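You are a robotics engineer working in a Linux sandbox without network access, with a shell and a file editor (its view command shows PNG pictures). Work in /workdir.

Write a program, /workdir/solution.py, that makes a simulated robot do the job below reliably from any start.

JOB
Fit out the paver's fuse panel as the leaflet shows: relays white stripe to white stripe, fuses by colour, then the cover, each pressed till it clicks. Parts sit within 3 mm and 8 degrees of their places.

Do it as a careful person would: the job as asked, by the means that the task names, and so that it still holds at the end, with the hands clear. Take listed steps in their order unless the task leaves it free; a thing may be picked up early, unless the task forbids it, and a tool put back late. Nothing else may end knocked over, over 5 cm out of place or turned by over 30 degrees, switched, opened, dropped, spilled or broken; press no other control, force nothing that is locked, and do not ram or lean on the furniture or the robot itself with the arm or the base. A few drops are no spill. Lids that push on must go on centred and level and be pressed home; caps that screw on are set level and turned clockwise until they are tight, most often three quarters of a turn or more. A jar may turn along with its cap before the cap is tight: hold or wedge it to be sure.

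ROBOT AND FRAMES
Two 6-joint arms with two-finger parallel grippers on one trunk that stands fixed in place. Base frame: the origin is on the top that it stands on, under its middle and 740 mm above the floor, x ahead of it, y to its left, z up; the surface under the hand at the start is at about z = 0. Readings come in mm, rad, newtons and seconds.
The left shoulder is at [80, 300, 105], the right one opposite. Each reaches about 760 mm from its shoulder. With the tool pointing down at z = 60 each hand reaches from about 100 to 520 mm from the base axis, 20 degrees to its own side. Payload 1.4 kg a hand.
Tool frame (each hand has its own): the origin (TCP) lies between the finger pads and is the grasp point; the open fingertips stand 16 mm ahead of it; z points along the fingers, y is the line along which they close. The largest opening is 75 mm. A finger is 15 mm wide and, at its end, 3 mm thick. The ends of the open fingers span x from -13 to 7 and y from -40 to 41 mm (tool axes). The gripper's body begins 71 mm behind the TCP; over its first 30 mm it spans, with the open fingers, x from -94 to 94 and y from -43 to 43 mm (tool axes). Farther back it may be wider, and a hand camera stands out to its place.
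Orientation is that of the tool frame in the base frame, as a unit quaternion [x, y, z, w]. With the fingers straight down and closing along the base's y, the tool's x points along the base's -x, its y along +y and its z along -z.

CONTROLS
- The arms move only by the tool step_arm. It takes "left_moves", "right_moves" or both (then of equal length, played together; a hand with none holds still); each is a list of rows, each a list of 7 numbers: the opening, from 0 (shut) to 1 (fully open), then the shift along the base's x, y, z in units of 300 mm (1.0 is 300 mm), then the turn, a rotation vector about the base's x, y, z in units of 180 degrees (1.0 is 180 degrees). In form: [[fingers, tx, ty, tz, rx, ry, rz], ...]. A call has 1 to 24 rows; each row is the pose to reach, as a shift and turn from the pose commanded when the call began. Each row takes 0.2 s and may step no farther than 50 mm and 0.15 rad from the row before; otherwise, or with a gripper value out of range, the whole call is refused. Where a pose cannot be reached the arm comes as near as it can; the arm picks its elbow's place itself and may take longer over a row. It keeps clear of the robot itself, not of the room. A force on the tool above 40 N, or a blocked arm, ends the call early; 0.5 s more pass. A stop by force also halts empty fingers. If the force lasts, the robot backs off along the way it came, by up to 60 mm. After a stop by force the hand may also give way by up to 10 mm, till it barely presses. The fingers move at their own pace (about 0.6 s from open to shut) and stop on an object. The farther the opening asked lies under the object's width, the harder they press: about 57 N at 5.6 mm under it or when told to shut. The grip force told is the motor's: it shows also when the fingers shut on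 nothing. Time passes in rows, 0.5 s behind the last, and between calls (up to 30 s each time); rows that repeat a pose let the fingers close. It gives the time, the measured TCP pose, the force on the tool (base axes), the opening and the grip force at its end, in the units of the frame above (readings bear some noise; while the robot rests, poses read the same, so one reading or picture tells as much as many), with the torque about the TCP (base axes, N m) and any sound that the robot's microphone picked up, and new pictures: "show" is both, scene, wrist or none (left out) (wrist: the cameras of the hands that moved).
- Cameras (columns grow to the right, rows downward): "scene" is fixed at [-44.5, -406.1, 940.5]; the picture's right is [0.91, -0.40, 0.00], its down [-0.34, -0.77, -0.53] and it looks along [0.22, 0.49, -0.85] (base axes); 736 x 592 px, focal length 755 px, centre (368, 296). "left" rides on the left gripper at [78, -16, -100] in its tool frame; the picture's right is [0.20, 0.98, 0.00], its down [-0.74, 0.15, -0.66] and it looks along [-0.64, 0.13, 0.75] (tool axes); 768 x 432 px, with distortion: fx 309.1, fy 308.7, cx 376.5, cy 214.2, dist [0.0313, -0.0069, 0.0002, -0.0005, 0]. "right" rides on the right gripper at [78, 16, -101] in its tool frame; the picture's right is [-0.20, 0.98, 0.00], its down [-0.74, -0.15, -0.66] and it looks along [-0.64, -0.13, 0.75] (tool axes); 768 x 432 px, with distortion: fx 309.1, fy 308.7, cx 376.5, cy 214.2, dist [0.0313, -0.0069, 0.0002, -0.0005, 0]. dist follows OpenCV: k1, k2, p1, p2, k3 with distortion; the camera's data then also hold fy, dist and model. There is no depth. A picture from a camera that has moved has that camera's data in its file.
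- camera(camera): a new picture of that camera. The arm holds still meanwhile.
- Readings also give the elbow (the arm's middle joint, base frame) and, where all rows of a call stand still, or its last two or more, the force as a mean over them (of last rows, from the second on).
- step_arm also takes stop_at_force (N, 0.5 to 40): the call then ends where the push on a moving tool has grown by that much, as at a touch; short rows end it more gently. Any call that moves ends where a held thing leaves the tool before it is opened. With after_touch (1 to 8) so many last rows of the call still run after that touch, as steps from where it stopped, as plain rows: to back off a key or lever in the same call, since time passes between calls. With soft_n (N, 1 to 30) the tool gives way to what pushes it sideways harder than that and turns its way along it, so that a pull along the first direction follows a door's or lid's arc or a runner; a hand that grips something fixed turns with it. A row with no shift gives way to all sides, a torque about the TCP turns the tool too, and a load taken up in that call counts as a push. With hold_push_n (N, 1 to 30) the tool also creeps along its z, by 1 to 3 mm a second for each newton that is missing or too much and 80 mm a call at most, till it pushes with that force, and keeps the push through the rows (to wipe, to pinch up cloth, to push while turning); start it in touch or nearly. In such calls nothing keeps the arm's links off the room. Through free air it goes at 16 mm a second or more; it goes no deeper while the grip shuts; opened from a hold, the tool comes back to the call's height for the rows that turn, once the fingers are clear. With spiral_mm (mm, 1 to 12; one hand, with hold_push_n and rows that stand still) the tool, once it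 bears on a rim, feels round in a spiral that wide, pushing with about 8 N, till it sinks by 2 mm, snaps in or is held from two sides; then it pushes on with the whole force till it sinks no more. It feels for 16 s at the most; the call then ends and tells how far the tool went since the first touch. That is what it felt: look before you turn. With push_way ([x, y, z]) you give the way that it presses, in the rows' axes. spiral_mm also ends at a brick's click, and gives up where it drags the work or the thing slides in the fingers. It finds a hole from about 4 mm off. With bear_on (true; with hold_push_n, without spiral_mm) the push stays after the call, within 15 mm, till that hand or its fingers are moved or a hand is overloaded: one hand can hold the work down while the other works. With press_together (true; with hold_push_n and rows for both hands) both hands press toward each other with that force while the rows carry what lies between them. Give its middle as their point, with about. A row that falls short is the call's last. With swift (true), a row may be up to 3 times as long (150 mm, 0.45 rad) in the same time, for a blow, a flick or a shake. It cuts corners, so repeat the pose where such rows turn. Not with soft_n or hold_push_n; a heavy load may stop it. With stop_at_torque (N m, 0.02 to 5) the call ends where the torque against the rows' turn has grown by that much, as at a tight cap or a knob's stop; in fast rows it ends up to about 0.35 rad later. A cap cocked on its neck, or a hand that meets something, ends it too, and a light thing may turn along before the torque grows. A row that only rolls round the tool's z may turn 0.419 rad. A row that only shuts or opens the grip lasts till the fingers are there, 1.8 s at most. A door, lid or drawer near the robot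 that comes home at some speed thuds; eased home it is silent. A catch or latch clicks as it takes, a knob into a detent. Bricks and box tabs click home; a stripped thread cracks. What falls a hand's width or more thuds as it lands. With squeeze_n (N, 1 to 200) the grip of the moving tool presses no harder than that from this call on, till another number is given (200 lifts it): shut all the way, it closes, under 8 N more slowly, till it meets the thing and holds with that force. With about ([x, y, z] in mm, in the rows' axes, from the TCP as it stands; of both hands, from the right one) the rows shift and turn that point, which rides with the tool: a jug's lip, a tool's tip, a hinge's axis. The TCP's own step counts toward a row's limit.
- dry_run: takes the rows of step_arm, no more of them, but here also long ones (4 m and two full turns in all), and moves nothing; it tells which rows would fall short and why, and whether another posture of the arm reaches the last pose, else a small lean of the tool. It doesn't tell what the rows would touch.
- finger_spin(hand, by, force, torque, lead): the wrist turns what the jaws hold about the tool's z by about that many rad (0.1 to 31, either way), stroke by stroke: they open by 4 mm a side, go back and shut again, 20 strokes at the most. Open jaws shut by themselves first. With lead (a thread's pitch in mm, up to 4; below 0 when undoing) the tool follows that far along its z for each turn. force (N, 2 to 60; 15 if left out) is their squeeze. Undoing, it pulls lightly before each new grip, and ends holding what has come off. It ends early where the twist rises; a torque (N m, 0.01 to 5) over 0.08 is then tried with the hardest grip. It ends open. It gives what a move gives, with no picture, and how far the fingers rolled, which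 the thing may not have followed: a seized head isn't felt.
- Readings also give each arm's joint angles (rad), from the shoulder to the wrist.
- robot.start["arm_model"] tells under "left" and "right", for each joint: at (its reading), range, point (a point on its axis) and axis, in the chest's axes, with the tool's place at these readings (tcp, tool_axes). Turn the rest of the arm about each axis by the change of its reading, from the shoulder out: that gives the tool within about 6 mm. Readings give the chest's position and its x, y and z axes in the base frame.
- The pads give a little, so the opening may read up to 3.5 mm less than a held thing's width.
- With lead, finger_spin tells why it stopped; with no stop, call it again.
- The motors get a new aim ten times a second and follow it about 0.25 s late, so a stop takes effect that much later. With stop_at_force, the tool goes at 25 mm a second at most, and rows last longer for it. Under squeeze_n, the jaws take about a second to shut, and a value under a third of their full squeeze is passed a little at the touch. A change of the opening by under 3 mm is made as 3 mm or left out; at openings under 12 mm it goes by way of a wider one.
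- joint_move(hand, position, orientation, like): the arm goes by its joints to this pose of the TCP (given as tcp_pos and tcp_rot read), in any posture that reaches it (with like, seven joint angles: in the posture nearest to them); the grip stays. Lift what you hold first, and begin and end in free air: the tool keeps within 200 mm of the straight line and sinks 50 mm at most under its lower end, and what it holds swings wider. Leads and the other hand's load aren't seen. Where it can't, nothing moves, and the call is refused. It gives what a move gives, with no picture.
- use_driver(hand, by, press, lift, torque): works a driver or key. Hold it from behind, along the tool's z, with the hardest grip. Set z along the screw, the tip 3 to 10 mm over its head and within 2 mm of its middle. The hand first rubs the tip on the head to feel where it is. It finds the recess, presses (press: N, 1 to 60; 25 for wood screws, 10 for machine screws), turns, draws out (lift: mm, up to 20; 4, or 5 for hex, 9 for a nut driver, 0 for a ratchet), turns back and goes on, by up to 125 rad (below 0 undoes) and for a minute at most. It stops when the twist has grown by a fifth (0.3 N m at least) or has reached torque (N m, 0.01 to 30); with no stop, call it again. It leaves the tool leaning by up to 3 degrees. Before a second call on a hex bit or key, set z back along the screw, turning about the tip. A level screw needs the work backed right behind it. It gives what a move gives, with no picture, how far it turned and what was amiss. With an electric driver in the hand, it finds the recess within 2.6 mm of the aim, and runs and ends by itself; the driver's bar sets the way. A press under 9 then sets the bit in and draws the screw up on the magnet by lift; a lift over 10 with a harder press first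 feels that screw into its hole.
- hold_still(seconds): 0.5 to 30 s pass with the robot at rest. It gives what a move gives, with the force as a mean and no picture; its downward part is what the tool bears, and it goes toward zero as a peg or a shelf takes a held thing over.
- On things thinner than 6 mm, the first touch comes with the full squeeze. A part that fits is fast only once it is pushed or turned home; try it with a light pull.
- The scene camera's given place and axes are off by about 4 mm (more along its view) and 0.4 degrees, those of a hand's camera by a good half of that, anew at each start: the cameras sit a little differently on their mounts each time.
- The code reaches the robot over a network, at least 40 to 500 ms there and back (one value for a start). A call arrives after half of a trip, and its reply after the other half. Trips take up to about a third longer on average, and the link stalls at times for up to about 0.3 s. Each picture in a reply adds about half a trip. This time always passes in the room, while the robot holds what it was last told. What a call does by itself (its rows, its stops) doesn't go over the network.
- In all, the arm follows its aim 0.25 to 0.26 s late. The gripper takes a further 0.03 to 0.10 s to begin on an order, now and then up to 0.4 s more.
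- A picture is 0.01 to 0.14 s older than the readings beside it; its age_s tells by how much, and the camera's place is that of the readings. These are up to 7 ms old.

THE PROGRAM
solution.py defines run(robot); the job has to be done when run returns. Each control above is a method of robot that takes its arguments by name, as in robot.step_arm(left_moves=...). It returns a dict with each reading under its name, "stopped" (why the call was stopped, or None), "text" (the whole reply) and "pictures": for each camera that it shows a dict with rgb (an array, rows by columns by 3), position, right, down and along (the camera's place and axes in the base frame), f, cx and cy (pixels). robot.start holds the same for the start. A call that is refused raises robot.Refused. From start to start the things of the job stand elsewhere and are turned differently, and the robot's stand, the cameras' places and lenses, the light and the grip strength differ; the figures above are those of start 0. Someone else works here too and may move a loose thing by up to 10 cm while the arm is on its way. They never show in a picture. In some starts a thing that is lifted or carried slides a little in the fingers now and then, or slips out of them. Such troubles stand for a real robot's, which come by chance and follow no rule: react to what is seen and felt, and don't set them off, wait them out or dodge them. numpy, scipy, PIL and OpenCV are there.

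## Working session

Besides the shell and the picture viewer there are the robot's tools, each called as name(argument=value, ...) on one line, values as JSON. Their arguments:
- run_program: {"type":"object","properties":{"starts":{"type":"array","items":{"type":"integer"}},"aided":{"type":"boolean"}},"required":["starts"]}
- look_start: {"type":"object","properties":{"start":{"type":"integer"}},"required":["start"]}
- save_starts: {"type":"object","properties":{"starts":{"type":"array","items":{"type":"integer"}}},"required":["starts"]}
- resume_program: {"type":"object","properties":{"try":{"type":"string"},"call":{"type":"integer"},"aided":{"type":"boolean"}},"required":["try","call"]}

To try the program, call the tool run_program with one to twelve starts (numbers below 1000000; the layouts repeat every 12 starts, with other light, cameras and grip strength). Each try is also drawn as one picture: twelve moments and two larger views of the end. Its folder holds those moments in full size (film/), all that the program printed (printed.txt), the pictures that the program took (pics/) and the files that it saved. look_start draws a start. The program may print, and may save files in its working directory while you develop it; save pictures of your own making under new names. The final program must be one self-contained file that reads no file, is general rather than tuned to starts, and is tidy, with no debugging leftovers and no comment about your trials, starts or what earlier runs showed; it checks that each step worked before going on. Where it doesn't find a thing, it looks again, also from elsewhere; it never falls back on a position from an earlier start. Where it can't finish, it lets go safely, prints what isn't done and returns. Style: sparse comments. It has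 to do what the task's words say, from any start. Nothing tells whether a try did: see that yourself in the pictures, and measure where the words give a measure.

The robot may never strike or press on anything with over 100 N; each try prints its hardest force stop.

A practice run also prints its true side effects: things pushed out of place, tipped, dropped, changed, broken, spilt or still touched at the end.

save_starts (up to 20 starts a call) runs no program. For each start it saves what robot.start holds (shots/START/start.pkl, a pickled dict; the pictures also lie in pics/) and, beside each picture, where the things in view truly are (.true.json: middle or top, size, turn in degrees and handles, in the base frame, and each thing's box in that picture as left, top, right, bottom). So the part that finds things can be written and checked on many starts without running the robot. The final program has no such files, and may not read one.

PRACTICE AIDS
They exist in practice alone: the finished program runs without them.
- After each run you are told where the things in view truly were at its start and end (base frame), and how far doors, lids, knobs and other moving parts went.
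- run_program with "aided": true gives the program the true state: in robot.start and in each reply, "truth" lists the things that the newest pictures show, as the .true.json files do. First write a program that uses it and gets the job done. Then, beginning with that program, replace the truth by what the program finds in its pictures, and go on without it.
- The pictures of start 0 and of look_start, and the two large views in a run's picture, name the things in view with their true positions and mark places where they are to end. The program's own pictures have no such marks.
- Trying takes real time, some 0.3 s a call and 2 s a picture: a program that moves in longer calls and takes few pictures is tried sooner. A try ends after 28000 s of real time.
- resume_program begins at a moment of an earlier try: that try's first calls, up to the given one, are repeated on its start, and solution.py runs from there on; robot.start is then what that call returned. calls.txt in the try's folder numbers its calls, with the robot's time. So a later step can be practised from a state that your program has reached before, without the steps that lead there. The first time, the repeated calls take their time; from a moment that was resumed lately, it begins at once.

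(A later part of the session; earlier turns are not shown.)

View /workdir/v/s0big.png

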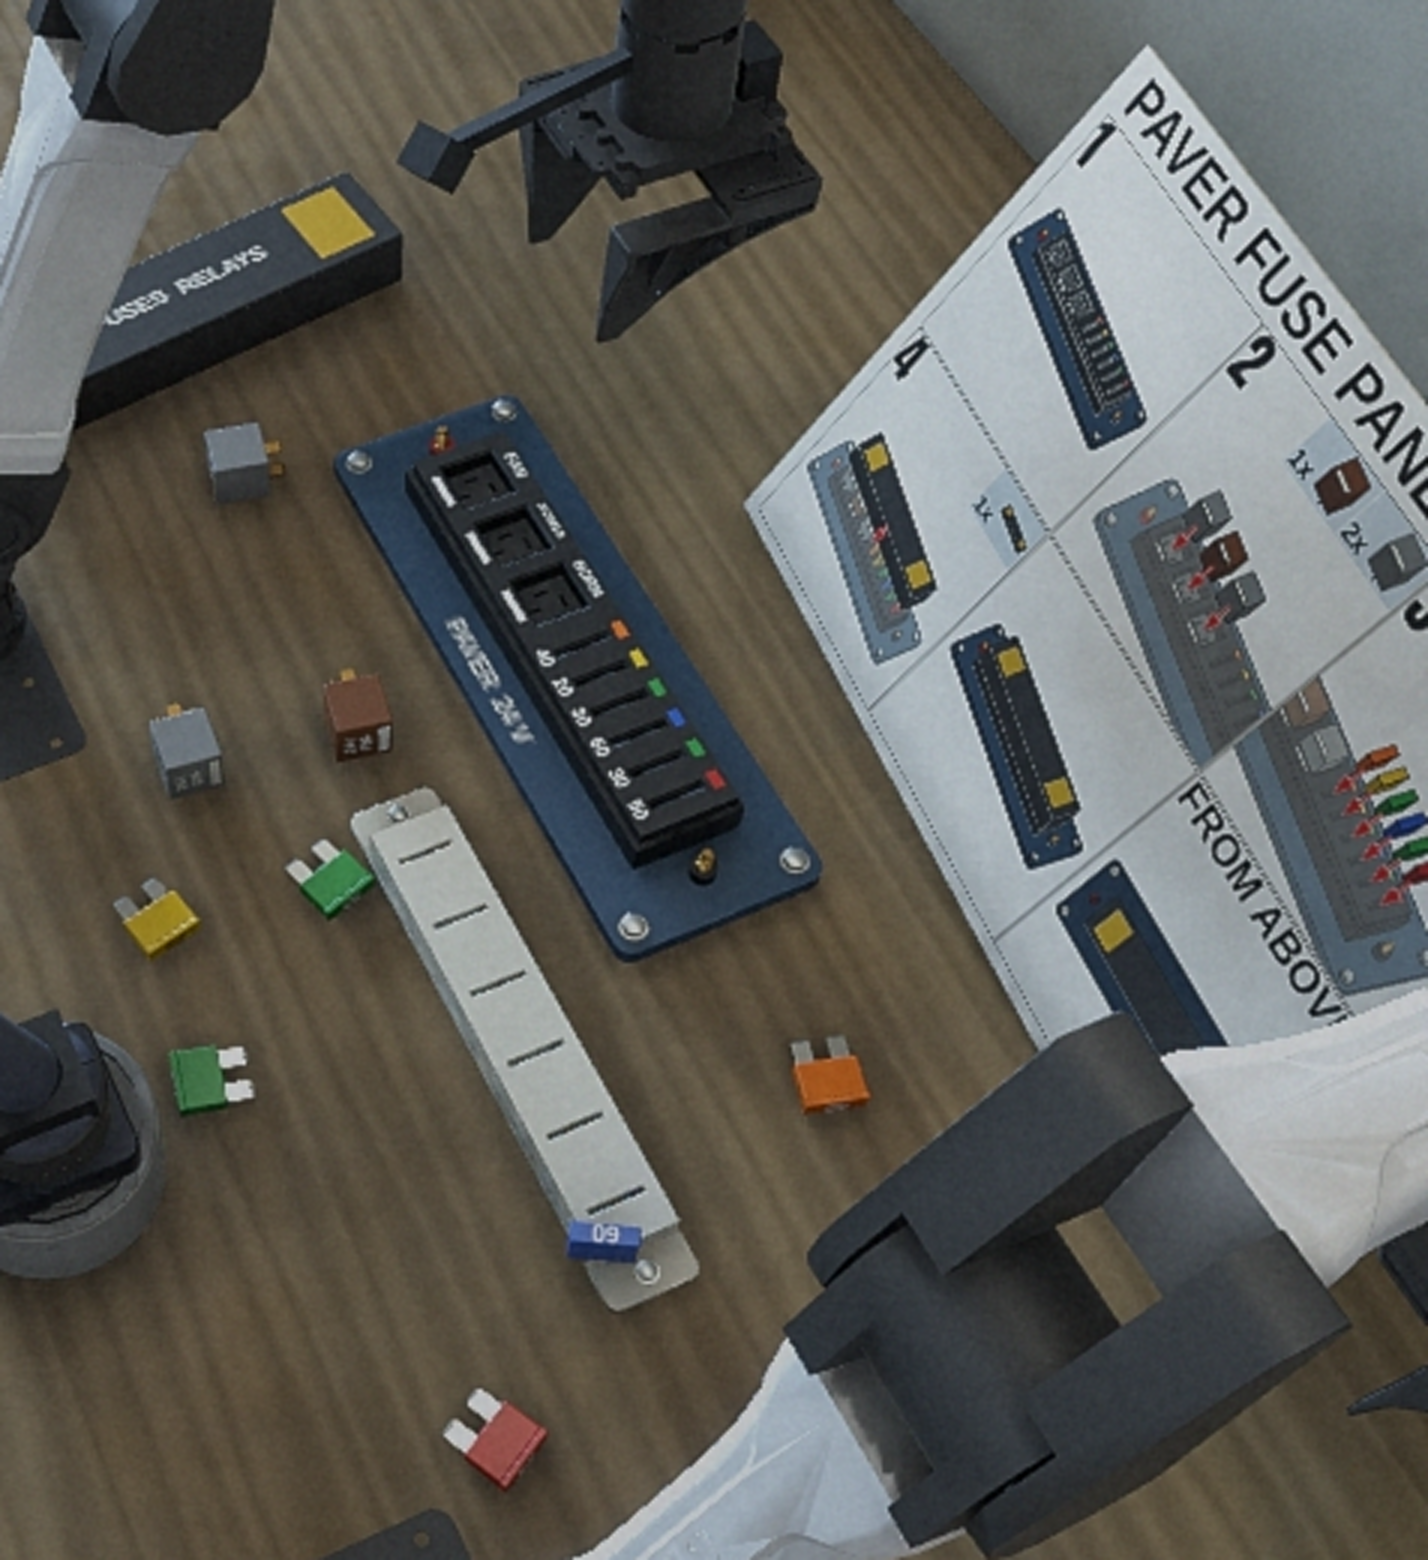

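View /workdir/v/sc0.png

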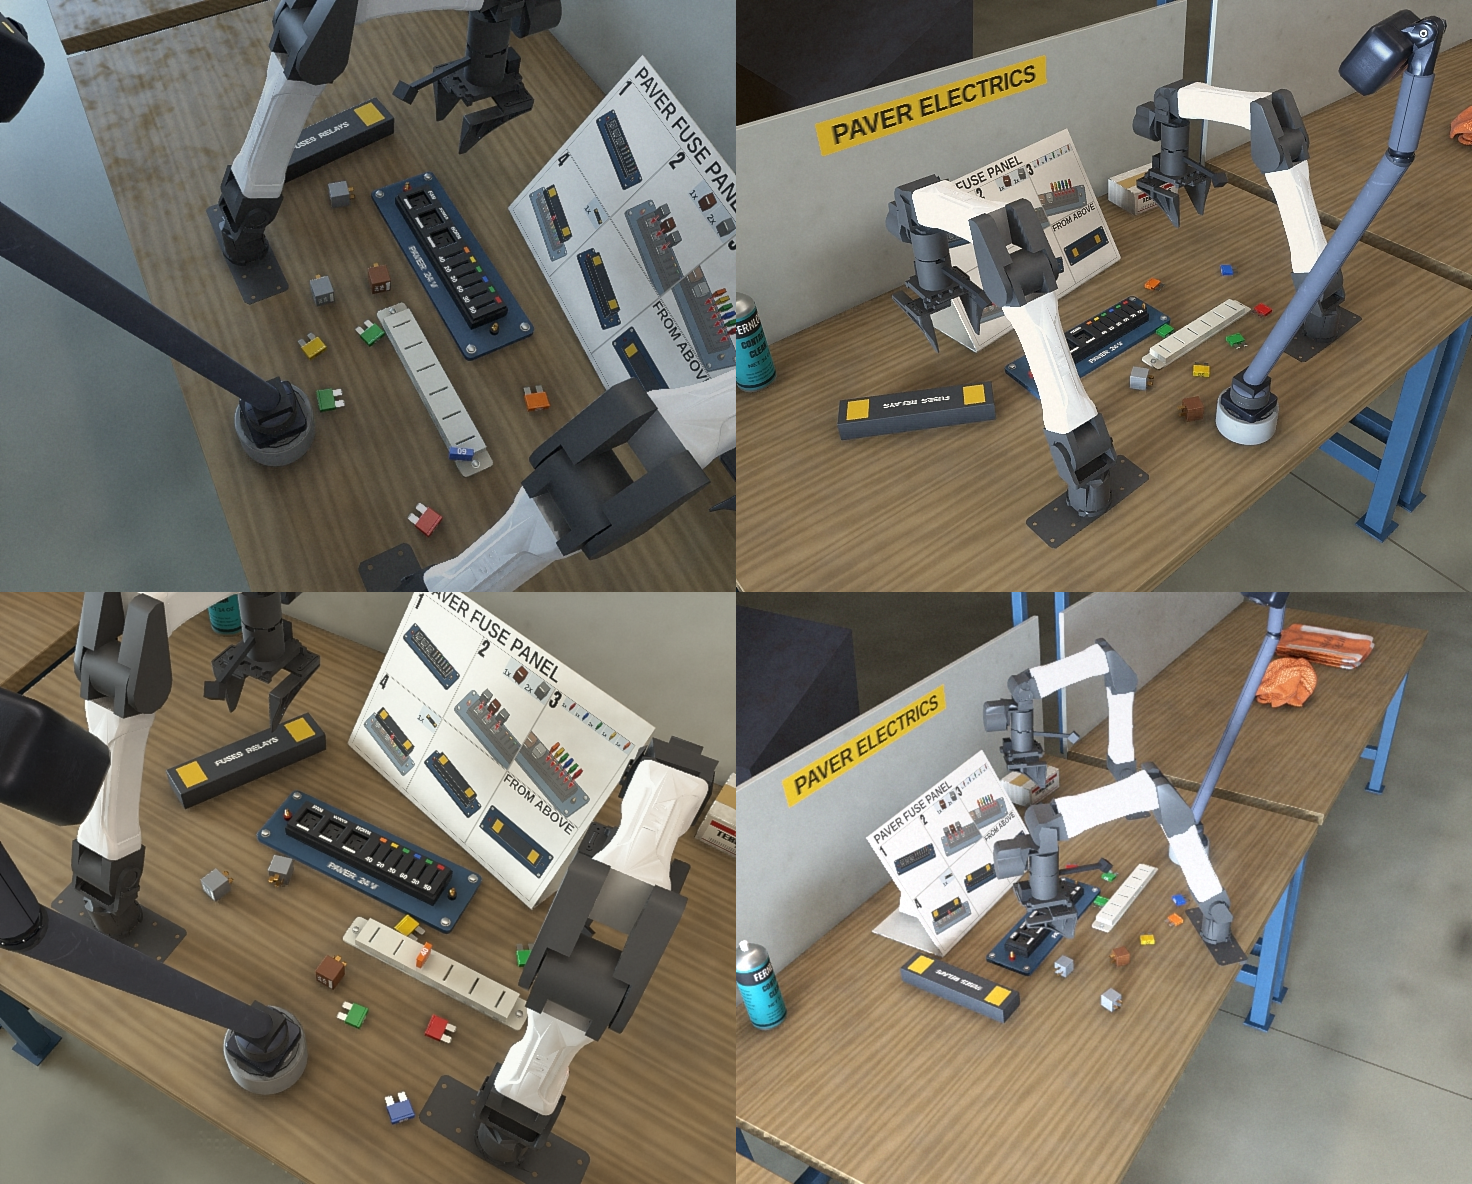

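View /workdir/v/sc1.png

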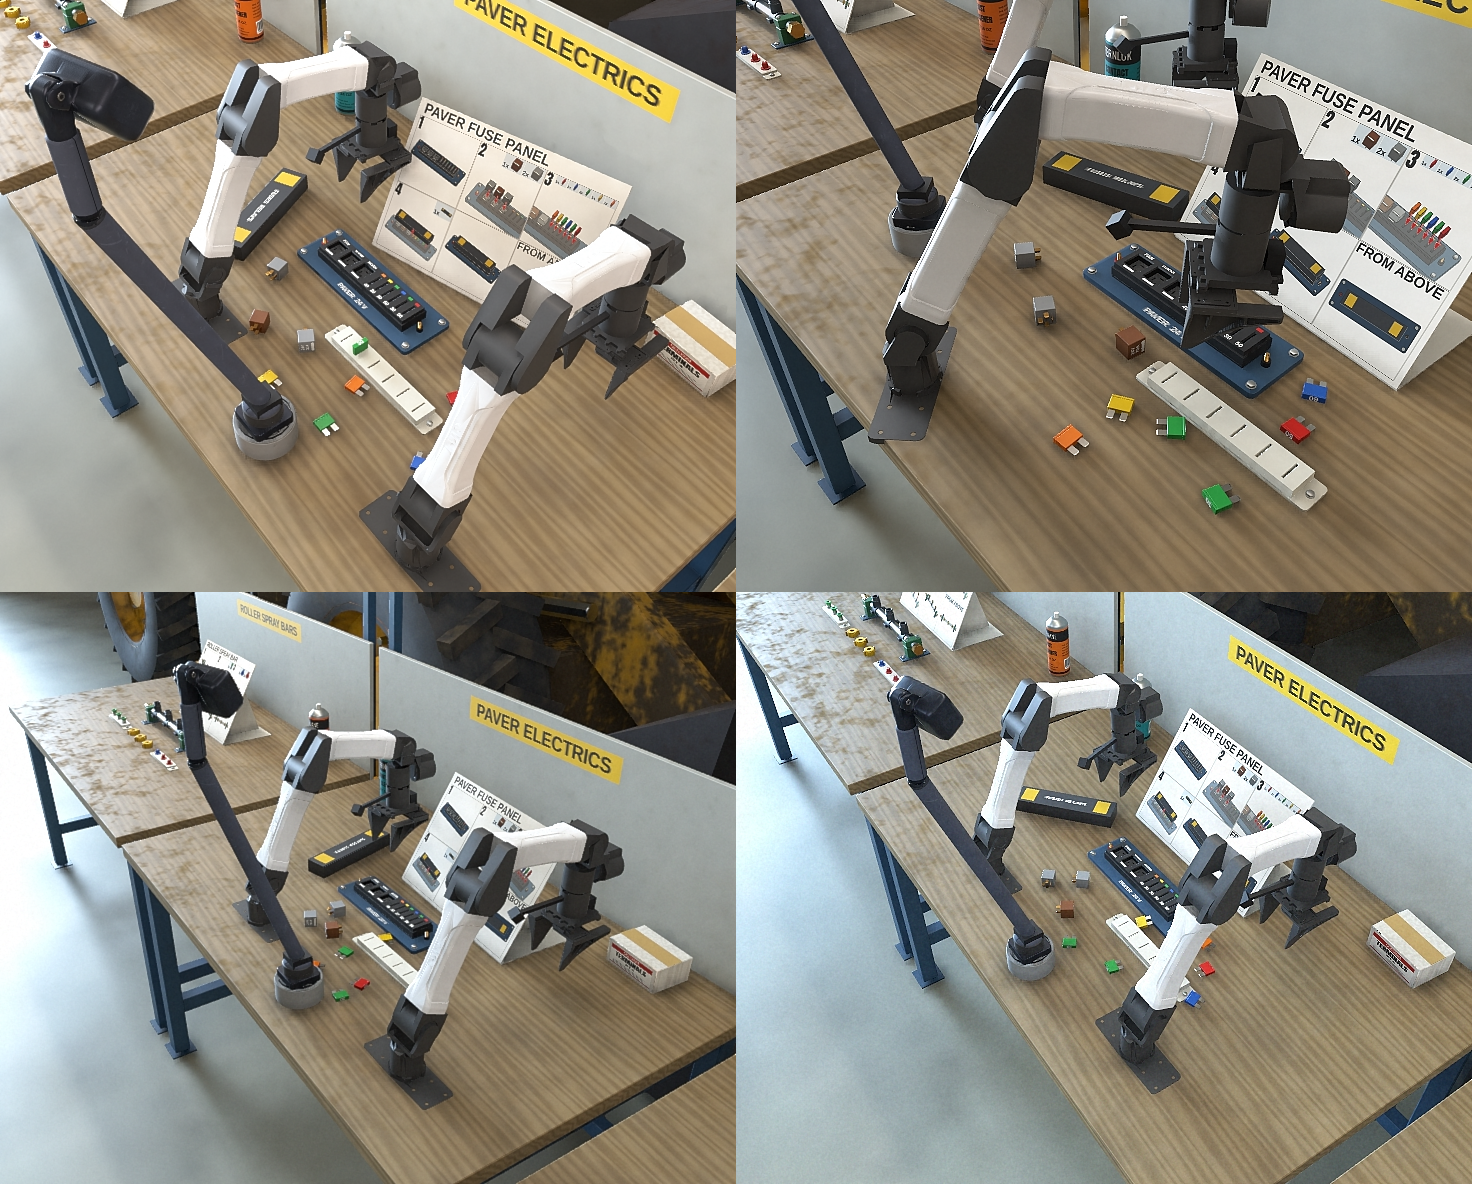

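View /workdir/v/sc2.png

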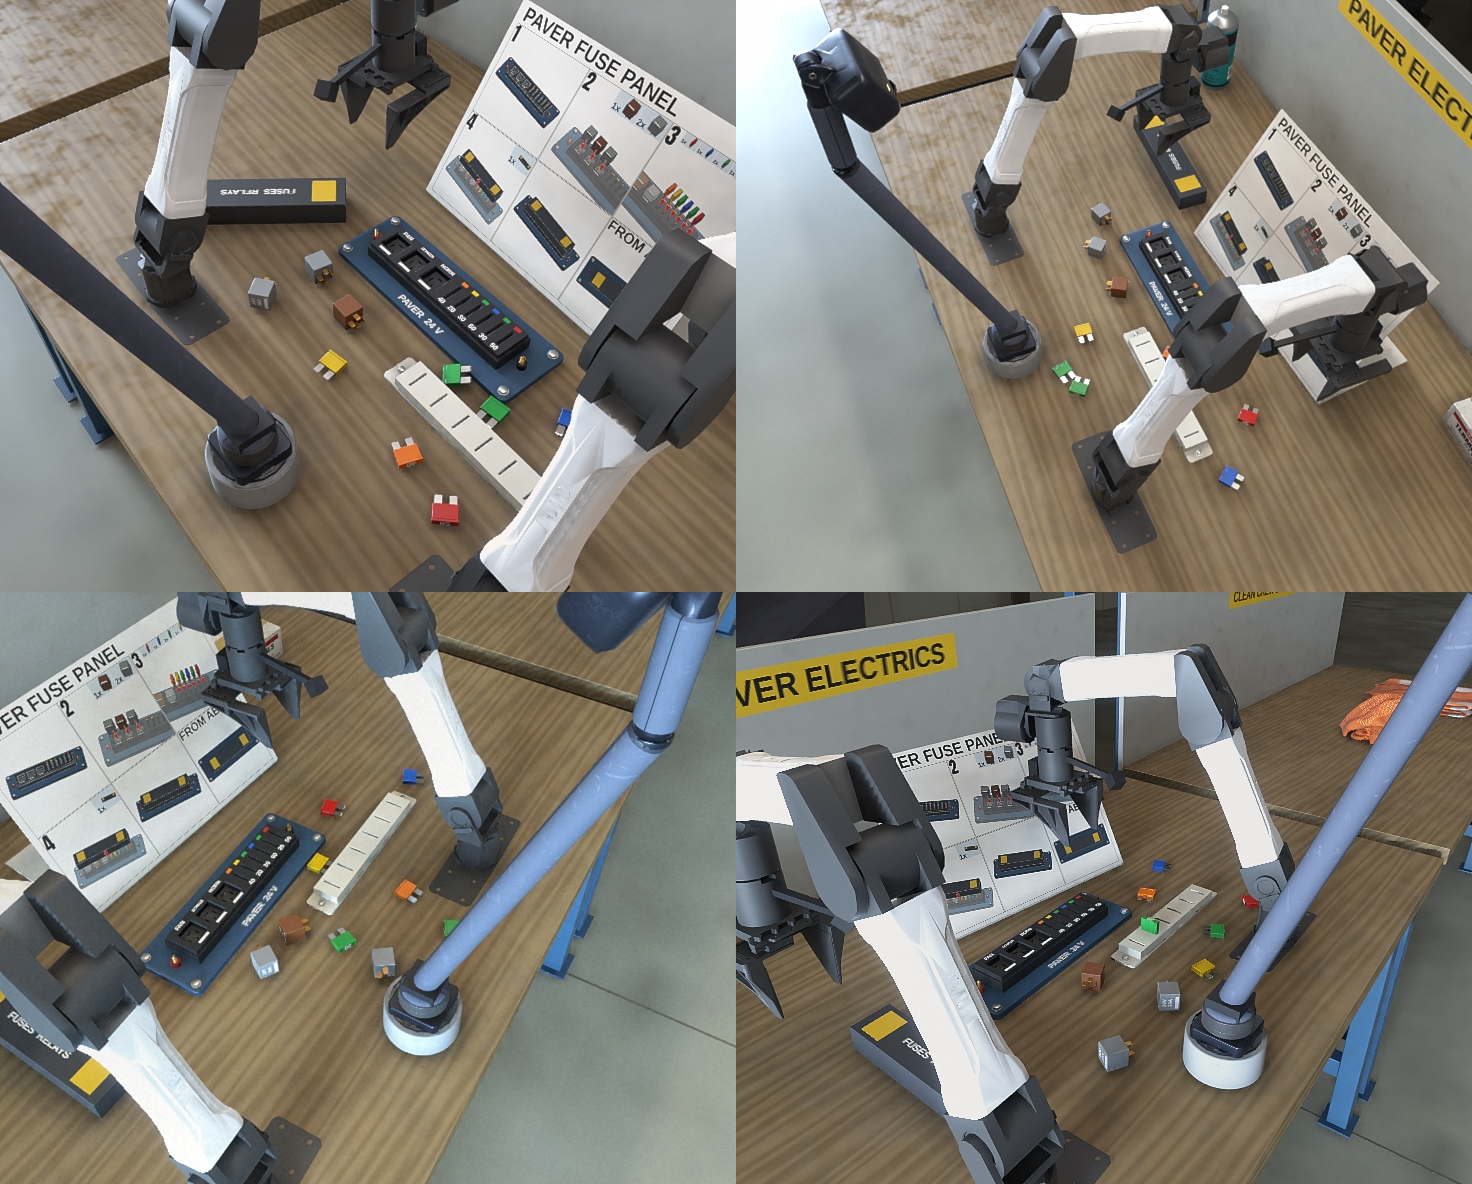

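look_start(start=2)

```text
time_s: 0.0
left_tcp_pos: [400.0, 292.4, 121.2]
left_tcp_rot: [-0.003, 1.0, -0.01, 0.002]
left_force: [-0.3, -0.5, -0.1]
left_moment: [-0.03, -0.02, -0.02]
left_width: 75.0
left_finger_force: 0.1
left_joint angles: [0.009, 0.435, 0.0, 1.307, 1.395, 1.55, 0.016]
left_elbow: [191.1, 299.1, 344.0]
right_tcp_pos: [308.9, -293.8, 125.3]
right_tcp_rot: [0.004, 1.0, 0.008, 0.002]
right_force: [0.6, -0.2, -0.1]
right_moment: [0.05, 0.01, -0.03]
right_width: 75.0
right_finger_force: 0.2
right_joint angles: [0.01, 0.075, 0.0, 1.747, 1.316, 1.555, 0.019]
right_elbow: [99.9, -299.9, 368.1]
chest position: [0.0, -0.0, 105.0]
chest axes: [[1.0, 0.0, 0.0], [0.0, 1.0, 0.0], [0.0, 0.0, 1.0]]
pictures: runs/002_start2/pics/000_scene.png, runs/002_start2/pics/000_right.png, runs/002_start2/pics/000_left.png
```

```bash
cd /workdir; python3 -c "
import pickle,cv2,numpy as np,json
d=pickle.load(open(f'shots/2/start.pkl','rb'))
im=d['pictures']['scene']['rgb'][:,:,::-1]
cv2.imwrite('v/a.png',cv2.resize(im[0:330,330:680],None,fx=4,fy=4,interpolation=cv2.INTER_CUBIC))
ims=[]
for s in range(12):
    d=pickle.load(open(f'shots/{s}/start.pkl','rb'))
    ims.append(np.hstack([d['pictures']['left']['rgb'][:,:,::-1],d['pictures']['right']['rgb'][:,:,::-1]]))
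cv2.imwrite('v/b.png',np.vstack(ims[1:4]))
"; ls; ls pics
```

```text
pics
runs
shots
start0
v
```

View /workdir/v/a.png

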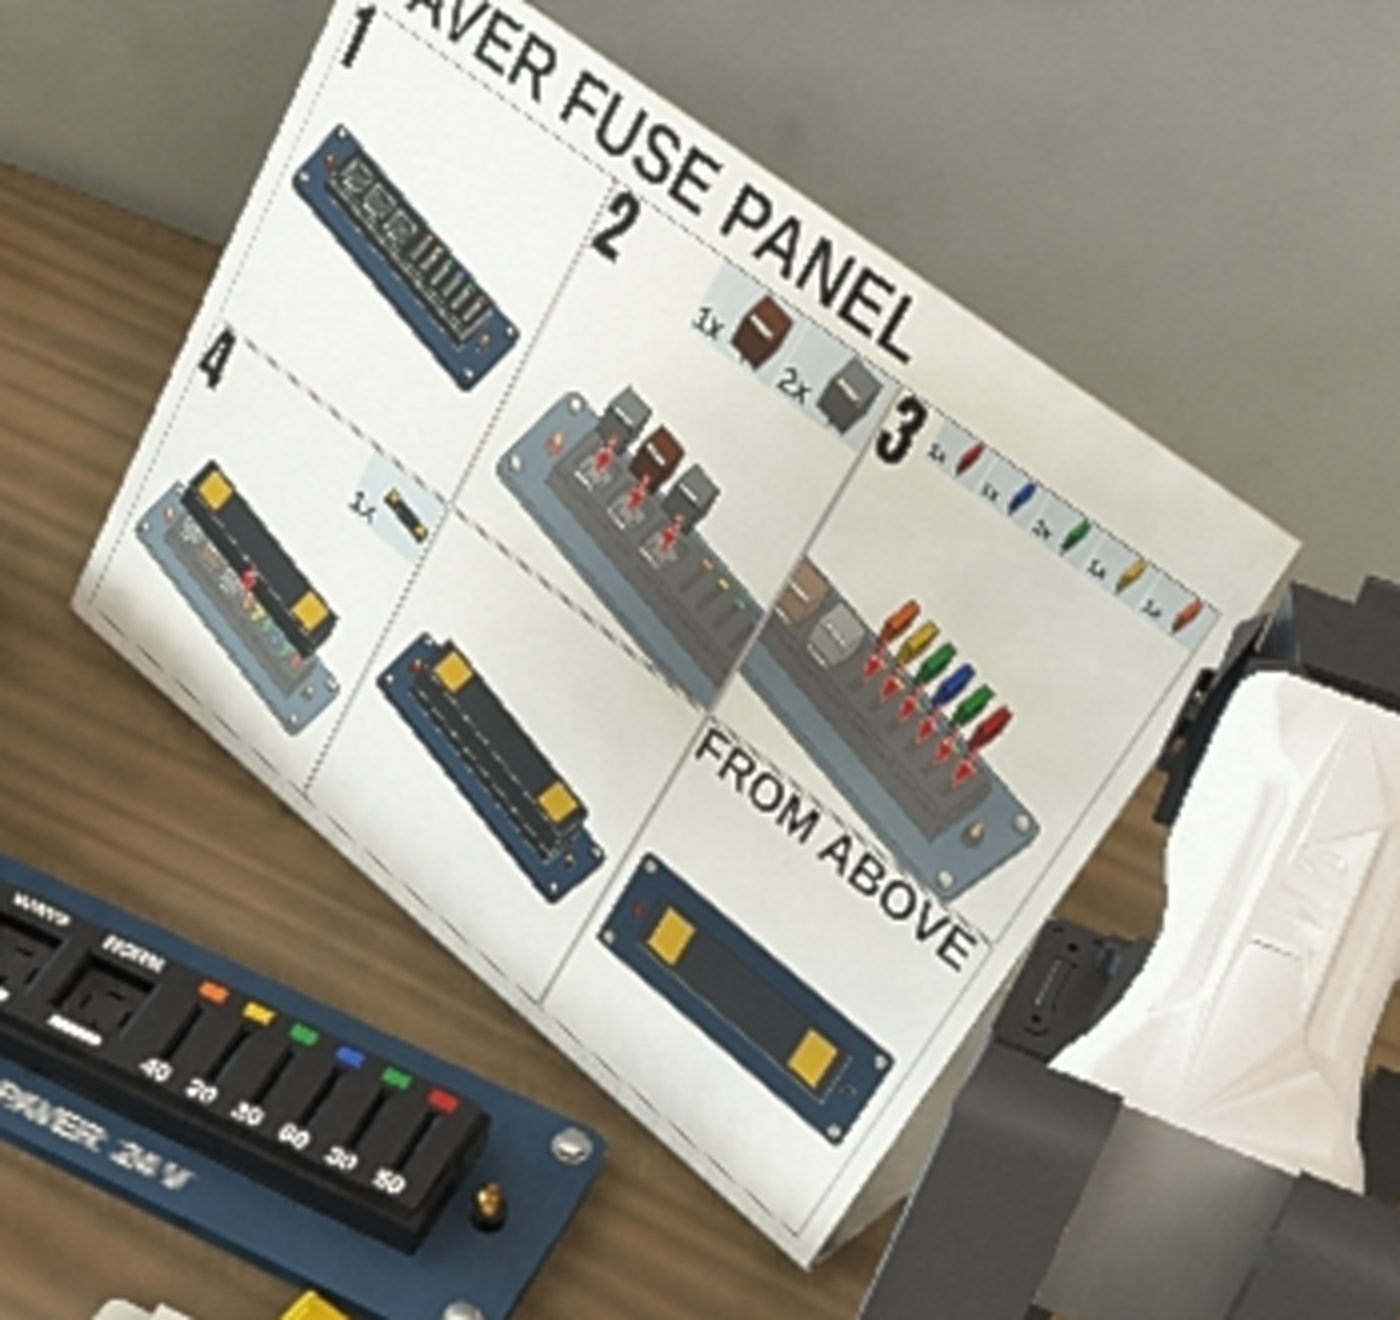

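View /workdir/v/b.png

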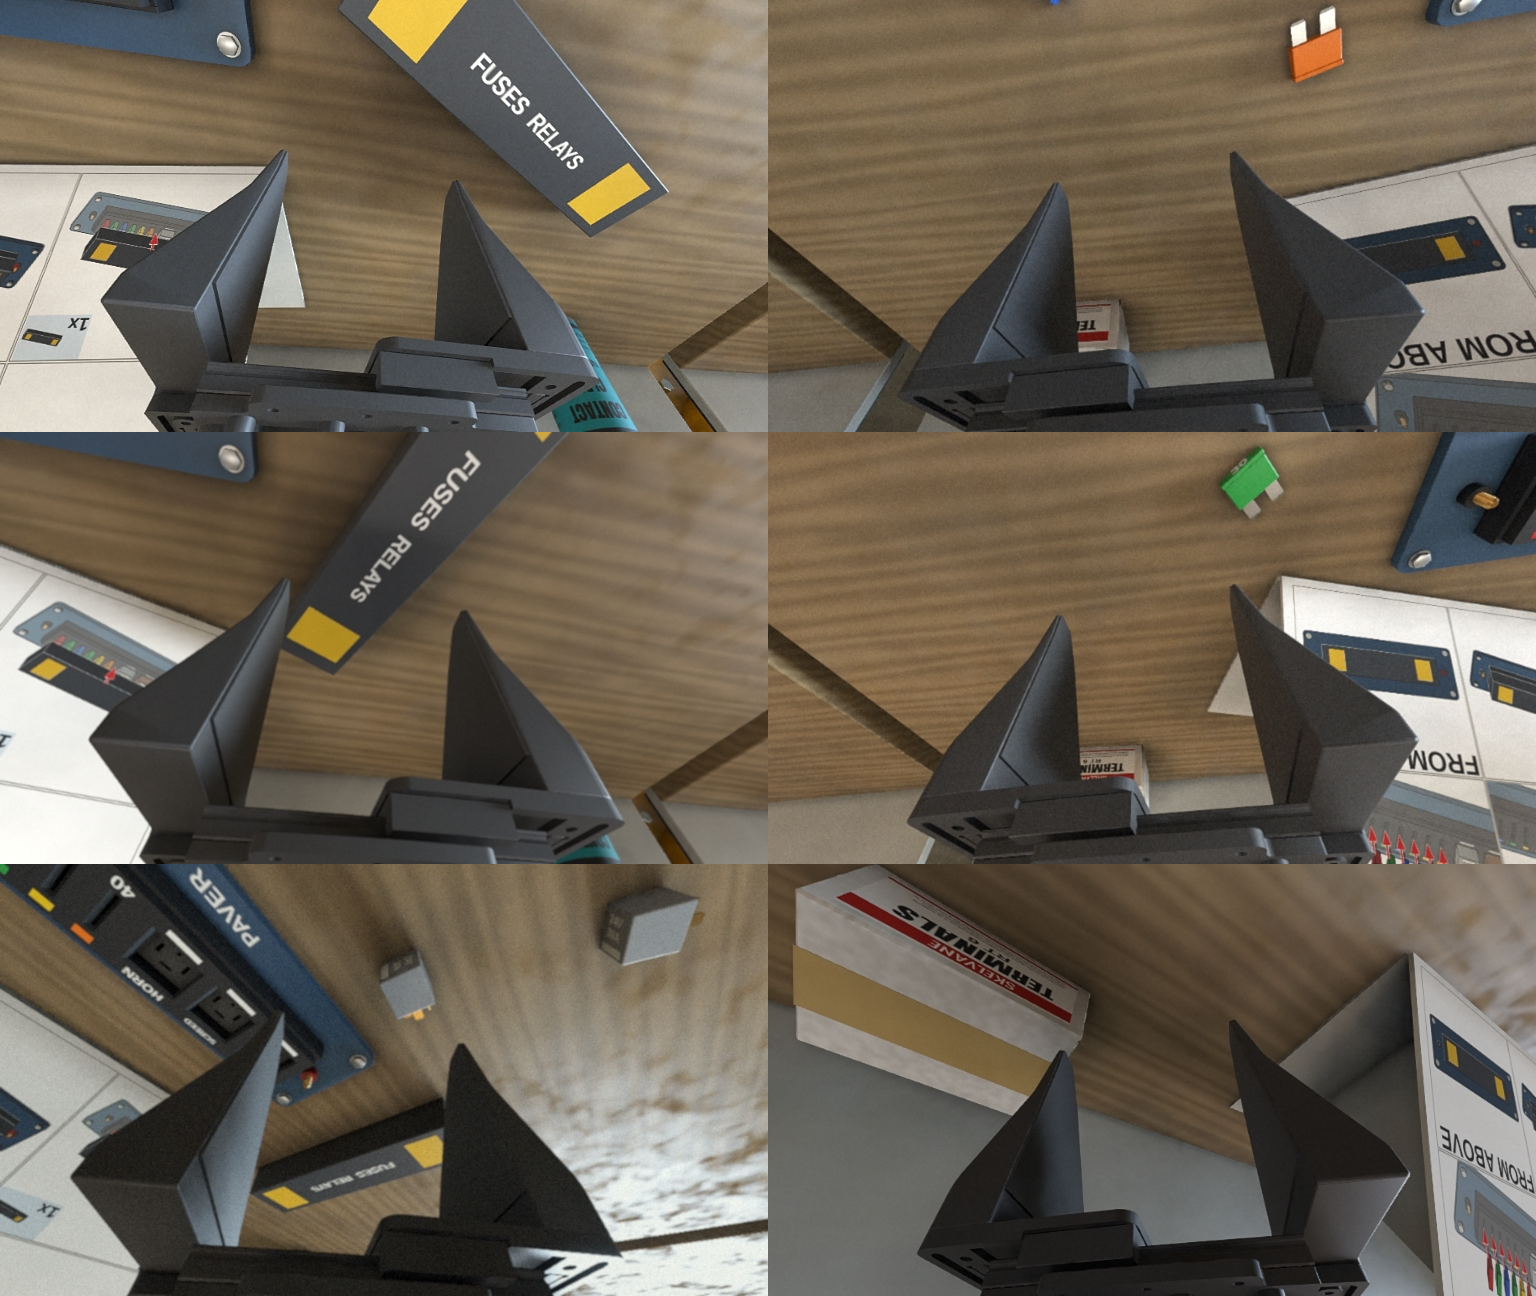

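View /workdir/runs/002_start2/pics/000_scene.png

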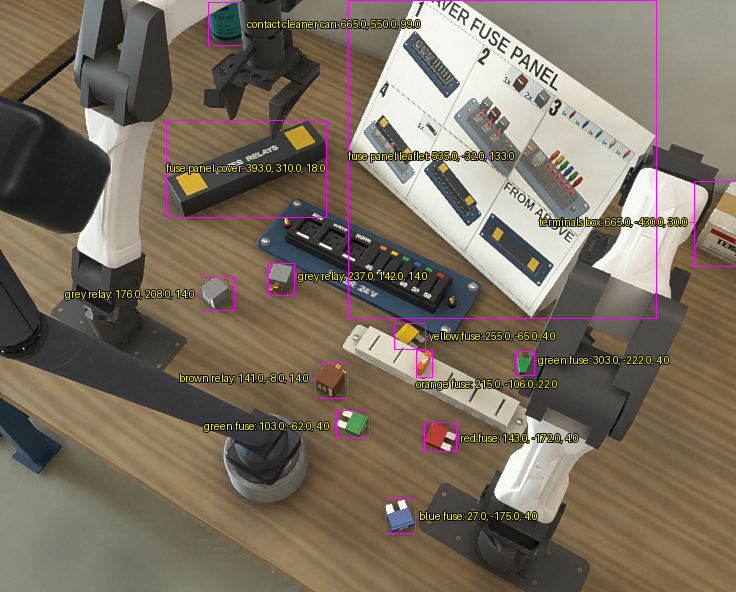

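```bash
cd /workdir; ls -R runs; python3 -c "import mujoco" ; python3 -c "import torch"; python3 -c "import numba"; pip list 2>/dev/null; which gcc g++ cc
```

```text
runs:
002_start2

runs/002_start2:
pics

runs/002_start2/pics:
000_left.json
000_left.png
000_right.json
000_right.png
000_scene.json
000_scene.pngTraceback (most recent call last):
  File "<string>", line 1, in <module>
    import torch
ModuleNotFoundError: No module named 'torch'
Traceback (most recent call last):
  File "<string>", line 1, in <module>
    import numba
ModuleNotFoundError: No module named 'numba'
which: no gcc in (/usr/local/sbin:/usr/local/bin:/usr/sbin:/usr/bin:/sbin:/bin)
which: no g++ in (/usr/local/sbin:/usr/local/bin:/usr/sbin:/usr/bin:/sbin:/bin)
which: no cc in (/usr/local/sbin:/usr/local/bin:/usr/sbin:/usr/bin:/sbin:/bin)
```

```bash
mkdir -p /workdir/src /workdir/exp; cd /workdir; cat > exp/base0.py <<'EOF'
import numpy as np, cv2, pickle, time
from scipy.spatial.transform import Rotation as Rot

def rv2m(v): return cv2.Rodrigues(np.asarray(v,float))[0]
def m2rv(m): return Rot.from_matrix(m).as_rotvec()
def pose(R=None,p=(0,0,0)):
    T=np.eye(4)
    if R is not None: T[:3,:3]=R
    T[:3,3]=p
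    return T
def inv(T):
    return pose(T[:3,:3].T,-T[:3,:3].T@T[:3,3])
def Rx(a): return rv2m([np.radians(a),0,0])
def Ry(a): return rv2m([0,np.radians(a),0])
def Rz(a): return rv2m([0,0,np.radians(a)])
DOWN=np.diag([-1.,1,-1])
def tool(p,yaw=0,pitch=0,roll=0):
    # pitch>0: fingers point forward (camera low)
    return pose(Rz(yaw)@Ry(-pitch)@Rx(roll)@DOWN,p)

class Chain:
    def __init__(s,m,chest):
        k=[0,1,3,4,5,6]
        s.at=np.array(m['at'])[k]; s.rng=np.array(m['range'])[k]
        s.pt=np.array(m['point'])[k]+chest; s.ax=np.array(m['axis'])[k]
        s.ax/=np.linalg.norm(s.ax,axis=1)[:,None]
        s.T0=pose(Rot.from_matrix(np.array(m['tool_axes']).T).as_matrix(),np.array(m['tcp'])+chest)
    def fk(s,q,full=False):
        T=np.eye(4); P=[];A=[]
        for i in range(6):
            P.append(T[:3,:3]@s.pt[i]+T[:3,3]); A.append(T[:3,:3]@s.ax[i])
            R=rv2m(s.ax[i]*(q[i]-s.at[i])); T=T@pose(R,s.pt[i]-R@s.pt[i])
        T=T@s.T0
        return (T,np.array(P),np.array(A)) if full else T
    def ik(s,T,q=None):
        q=np.array(s.at if q is None else q,float)
        for it in range(100):
            F,P,A=s.fk(q,True)
            e=np.r_[T[:3,3]-F[:3,3],200*m2rv(T[:3,:3]@F[:3,:3].T)]
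            if np.abs(e).max()<.05: return q
            J=np.vstack([np.cross(A,F[:3,3]-P).T,200*A.T])
            dq=np.linalg.solve(J.T@J+25*np.eye(6),J.T@e)
            q=np.clip(q+dq*min(1,.3/np.abs(dq).max()),s.rng[:,0],s.rng[:,1])
        return None

class Bot:
    def __init__(s,robot):
        s.r=robot; s.last=robot.start; s.log=[]; s.open={'left':1.,'right':1.}
        s.rec('start',{},robot.start)
    def rec(s,name,kw,r):
        s.last=r
        d={k:v for k,v in r.items() if k!='pictures'}
        d['pics']={c:{k:(v if k!='rgb' else cv2.imencode('.png',v[:,:,::-1])[1]) for k,v in p.items()} for c,p in r.get('pictures',{}).items()}
        d['call']=(name,kw); s.log.append(d)
        return r
    def save(s): pickle.dump(s.log,open('log.pkl','wb'))
    def call(s,name,**kw): return s.rec(name,kw,getattr(s.r,name)(**kw))
    def T(s,h):
        for d in s.log[::-1]:
            if h+'_tcp_pos' in d: return pose(Rot.from_quat(d[h+'_tcp_rot']).as_matrix(),d[h+'_tcp_pos'])
    def move(s,h,T,op=None,hold=1,step=30,astep=.12,**kw):
        if op is not None: s.open[h]=op
        C=s.T(h); dp=T[:3,3]-C[:3,3]; dr=m2rv(T[:3,:3]@C[:3,:3].T)
        return s.shift(h,dp,dr,hold,step,astep,**kw)
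    def shift(s,h,dp,dr=(0,0,0),hold=1,step=30,astep=.12,**kw):
        dp=np.array(dp,float);dr=np.array(dr,float)
        n=int(max(1,np.ceil(np.linalg.norm(dp)/step),np.ceil(np.linalg.norm(dr)/astep)))
        m=int(np.ceil(n/(24-hold))); n=int(np.ceil(n/m))
        for j in range(m):
            rows=[[s.open[h]]+list(dp/m*min(i+1,n)/n/300)+list(dr/m*min(i+1,n)/n/np.pi) for i in range(n+(hold if j==m-1 else 0))]
            k=dict(kw)
            if j<m-1: k.pop('show',None)
            r=s.call('step_arm',**{h+'_moves':[[float(x) for x in row] for row in rows]},**k)
            if r['stopped']: print('STOP',r['stopped']); break
        return r
EOF
python3 - <<'EOF'
import sys; sys.path.insert(0,'exp')
from base0 import *
d=pickle.load(open('shots/0/start.pkl','rb'))
for h in ['left','right']:
    c=Chain(d['arm_model'][h],np.array([0,0,105.]))
    T,P,A=c.fk(np.array([0,0,0,0,np.pi/2,0]),True)
    np.set_printoptions(precision=3,suppress=True)
    print(T,P,A,sep='\n')
EOF
```

```text
[[  1.      0.     -0.     63.963]
 [ -0.      1.      0.    299.968]
 [  0.     -0.      1.    854.433]
 [  0.      0.      0.      1.   ]]
[[ 60.    300.     64.1  ]
 [ 80.001 300.006 105.   ]
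 [ 79.939 299.963 369.059]
 [ 19.922 299.989 614.119]
 [-19.575 300.006 688.129]
 [ 19.919 299.971 723.424]]
[[ 0.  0. -1.]
 [ 0.  1.  0.]
 [ 0.  1.  0.]
 [ 0.  1.  0.]
 [-1.  0. -0.]
 [-0. -0. -1.]]
[[   1.      -0.      -0.      64.068]
 [   0.       1.      -0.    -299.941]
 [   0.       0.       1.     854.29 ]
 [   0.       0.       0.       1.   ]]
[[  60.    -300.      64.1  ]
 [  80.001 -299.975  105.   ]
 [  80.011 -299.947  369.04 ]
 [  20.046 -299.932  614.018]
 [ -19.432 -299.977  687.991]
 [  20.017 -300.032  723.327]]
[[ 0.  0.  1.]
 [ 0.  1.  0.]
 [ 0.  1.  0.]
 [ 0.  1. -0.]
 [ 1. -0.  0.]
 [-0. -0.  1.]]
```

```bash
cd /workdir; python3 - <<'EOF'
import sys; sys.path.insert(0,'exp')
from base0 import *
np.set_printoptions(precision=1,suppress=True)
d=pickle.load(open('shots/0/start.pkl','rb'))
p=d['pictures']['scene']
def bp(u,v,z):
    r=p['along']+p['right']*(u-p['cx'])/p['f']+p['down']*(v-p['cy'])/p['f']
    return p['position']+r*(z-p['position'][2])/r[2]
def b3(u,v,z): return bp(260+(u+.5)/3-.5,40+(v+.5)/3-.5,z)
for n,u,v,z in [('bolt',504,408,8),('bolt',358,461,8),('bolt',794,859,8),('bolt',632,925,8),('or',620,630,22),('red',714,779,22),('rack',394,812,3),('rack',646,1270,3),('leaf',745,505,0),('leaf',1040,1035,0),('leaftop',1148,45,265)]:
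    print(n,b3(u,v,z))
EOF
```

```text
bolt [375.9 306.1   8. ]
bolt [288.2 304.2   8. ]
bolt [377.1  -2.7   8. ]
bolt [290.   -3.1   8. ]
or [358.  141.1  22. ]
red [358.1  45.1  22. ]
rack [215.6 100.5   3. ]
rack [ 218.3 -152.2    3. ]
leaf [466.4 199.8   0. ]
leaf [ 436.7 -125.5    0. ]
leaftop [614.  184.4 265. ]
```

```bash
cd /workdir; cat > exp/e1.py <<'EOF'
def run(robot):
    b=Bot(robot)
    try:
        L='left'
        views=[((300,260,160),0,0,0),((290,250,130),0,-15,0),((310,230,90),0,0,0),((310,170,90),0,0,0),((310,110,90),0,0,0),((300,60,90),0,0,0),
          ((300,100,150),0,-10,0),((310,110,70),-90,0,0),((310,190,70),-90,0,0),((320,160,140),-90,-15,0),((310,220,70),-45,0,0),
          ((215,130,120),-60,0,0),((170,60,110),-60,0,0),((205,165,70),-60,0,0),((160,95,60),-40,0,0),((300,400,140),0,0,0),((300,150,160),-90,20,0)]
        for p,y,pt,rl in views:
            T=tool(p,y,pt,rl)
            r=b.move(L,T,show='wrist',hold=2)
            C=b.T(L)
            print(p,y,pt,'err',np.round(C[:3,3]-T[:3,3],1),np.round(np.degrees(m2rv(C[:3,:3]@T[:3,:3].T)),1),r['left_force'],r['time_s'])
        print(r.keys()); print(r['text'])
        b.move(L,tool((280,120,130),0,0,0))
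        b.move('right',tool((280,-100,170),90,25,0),show='both')
        b.move(L,tool((280,120,130),-90,0,0),show='both')
        r=b.call('camera',camera='right'); print(r.keys())
        b.move(L,tool((280,120,130),-90,0,0),op=0.4,hold=4,show='both')
        b.move(L,tool((280,120,130),-90,0,0),op=0.0,hold=4,show='both')
        r=b.call('camera',camera='right')
    finally:
        b.save()
EOF
cat exp/base0.py exp/e1.py > solution.py
```

```text
(no output)
```

run_program(starts=[0], aided=true)

```text
start 0: the program ran to its end; ended at 48 s after 24 calls; force stops 0; side effects: none; picture: runs/003_start0/film.png
truly, at the start (base frame, mm): orange fuse middle [333.0, -101.0, 4.0], turned 75.0 degrees; yellow fuse middle [88.0, 98.0, 4.0], turned 103.0 degrees; green fuse middle [171.0, 84.0, 4.0], turned 107.0 degrees; blue fuse middle [198.0, -138.0, 22.0], turned 61.0 degrees; green fuse middle [81.0, 10.0, 4.0], turned -13.0 degrees; red fuse middle [124.0, -186.0, 4.0], turned 117.0 degrees; grey relay middle [232.0, 326.0, 14.0], turned -12.0 degrees; brown relay middle [219.0, 159.0, 14.0], turned 79.0 degrees; grey relay middle [135.0, 174.0, 14.0], turned 84.0 degrees; fuse panel cover middle [240.0, 436.0, 18.0], turned 8.0 degrees; terminals box middle [665.0, -330.0, 30.0], turned -95.0 degrees; fuse panel leaflet middle [534.0, -21.0, 133.0], turned -96.0 degrees; contact cleaner can middle [665.0, 650.0, 99.0], turned -70.0 degrees
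truly, at the end (base frame, mm): orange fuse middle [333.0, -101.0, 4.0], turned 75.0 degrees; yellow fuse middle [88.0, 98.0, 4.0], turned 103.0 degrees; green fuse middle [171.0, 84.0, 4.0], turned 107.0 degrees; blue fuse middle [198.0, -138.0, 22.0], turned 61.0 degrees; green fuse middle [81.0, 10.0, 4.0], turned -13.0 degrees; red fuse middle [124.0, -186.0, 4.0], turned 117.0 degrees; grey relay middle [232.0, 326.0, 14.0], turned -12.0 degrees; brown relay middle [219.0, 159.0, 14.0], turned 79.0 degrees; grey relay middle [135.0, 174.0, 14.0], turned 84.0 degrees; fuse panel cover middle [240.0, 436.0, 18.0], turned 8.0 degrees; fuse panel leaflet middle [534.0, -21.0, 133.0], turned -96.0 degrees
0.1 4.4 0. ] [4.7, 0.0, 3.4] 4.4
(310, 170, 90) 0 0 err [-9.8  1.6 -1.6] [0.1 0.3 0.2] [-6.4, 4.1, -1.8] 6.0
(310, 110, 90) 0 0 err [ 7.6 -2.9 -0.2] [-1.1 -1.7 -0.2] [-7.4, 6.2, -2.0] 7.6
(300, 60, 90) 0 0 err [0.1 0.1 0.2] [ 0.  -0.2 -0.3] [-7.2, 6.2, -2.8] 9.1
(300, 100, 150) 0 -10 err [  3.8 -10.4 -18.6] [ 1.4 -4.3  1.3] [-8.1, 4.0, -3.9] 10.3
(310, 110, 70) -90 0 err [-4.3  0.1 -5.3] [2.8 2.  0.6] [6.3, -5.5, 1.1] 14.1
(310, 190, 70) -90 0 err [ 0.8 -1.6  2.1] [ 0.2 -0.8 -0.6] [5.8, -4.3, 2.7] 15.7
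(320, 160, 140) -90 -15 err [-0.5 -0.2  1.3] [-2.5 -1.1 -1.2] [-5.3, 6.3, -3.6] 17.3
(310, 220, 70) -45 0 err [ 2.1  3.2 -0.5] [ 2.3  2.6 -0.9] [5.8, -2.7, 0.4] 19.7
(215, 130, 120) -60 0 err [ 1.4  0.7 -7.5] [-0.3 -0.6  0.7] [1.0, 0.2, -3.7] 21.7
(170, 60, 110) -60 0 err [-0.5  2.3  6.9] [-2.  -1.1 -0.3] [-2.9, 6.1, -4.0] 23.3
(205, 165, 70) -60 0 err [-2.3 -3.2  2.8] [1.9 1.2 1.3] [4.0, -4.8, 1.7] 25.1
(160, 95, 60) -40 0 err [-1.2  9.2 -0.1] [ 0.2 -0.2 -1.2] [-1.6, 5.2, -2.1] 26.7
(300, 400, 140) 0 0 err [  1.4 -10.   -1. ] [ 0.5 -1.9  1.1] [-5.9, -2.4, -3.7] 30.1
(300, 150, 160) -90 20 err [-4.7  7.   0.6] [2.  1.6 0.4] [-5.9, 3.5, -4.3] 33.9
dict_keys(['stopped', 'text', 'time_s', 'left_tcp_pos', 'left_tcp_rot', 'left_force', 'left_mean force', 'left_moment', 'left_width', 'left_finger_force', 'left_joint angles', 'left_elbow', 'right_tcp_pos', 'right_tcp_rot', 'right_force', 'right_mean force', 'right_moment', 'right_width', 'right_finger_force', 'right_joint angles', 'right_elbow', "left joints allow a turn about the tool's z of", 'chest position', 'chest axes', 'truth', 'pictures'])
time_s: 33.9
left_tcp_pos: [295.3, 157.0, 160.6]
left_tcp_rot: [0.694, 0.702, -0.12, 0.101]
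left_force: [-5.9, 3.5, -4.3]
left_mean force: [-5.95, 2.96, -4.67]
left_moment: [0.13, 0.08, 0.09]
left_width: 75.1
left_finger_force: 0.1
left_joint angles: [0.506, -0.019, 0.0, 1.684, 1.34, 1.285, -1.033]
left_elbow: [73.2, 292.9, 368.9]
right_tcp_pos: [400.5, -292.1, 125.2]
right_tcp_rot: [0.005, 1.0, 0.011, 0.002]
right_force: [-0.2, 0.6, -0.1]
right_mean force: [0.17, 0.22, -0.35]
right_moment: [0.01, 0.02, 0.02]
right_width: 75.1
right_finger_force: 0.0
right_joint angles: [0.009, 0.436, 0.0, 1.29, 1.41, 1.548, 0.019]
right_elbow: [191.9, -298.9, 344.0]
left joints allow a turn about the tool's z of: [0.873, -3.316]
chest position: [-0.0, -0.0, 105.0]
chest axes: [[1.0, 0.0, 0.0], [0.0, 1.0, 0.0], [0.0, 0.0, 1.0]]
dict_keys(['stopped', 'text', 'taken', 'truth', 'pictures'])
```

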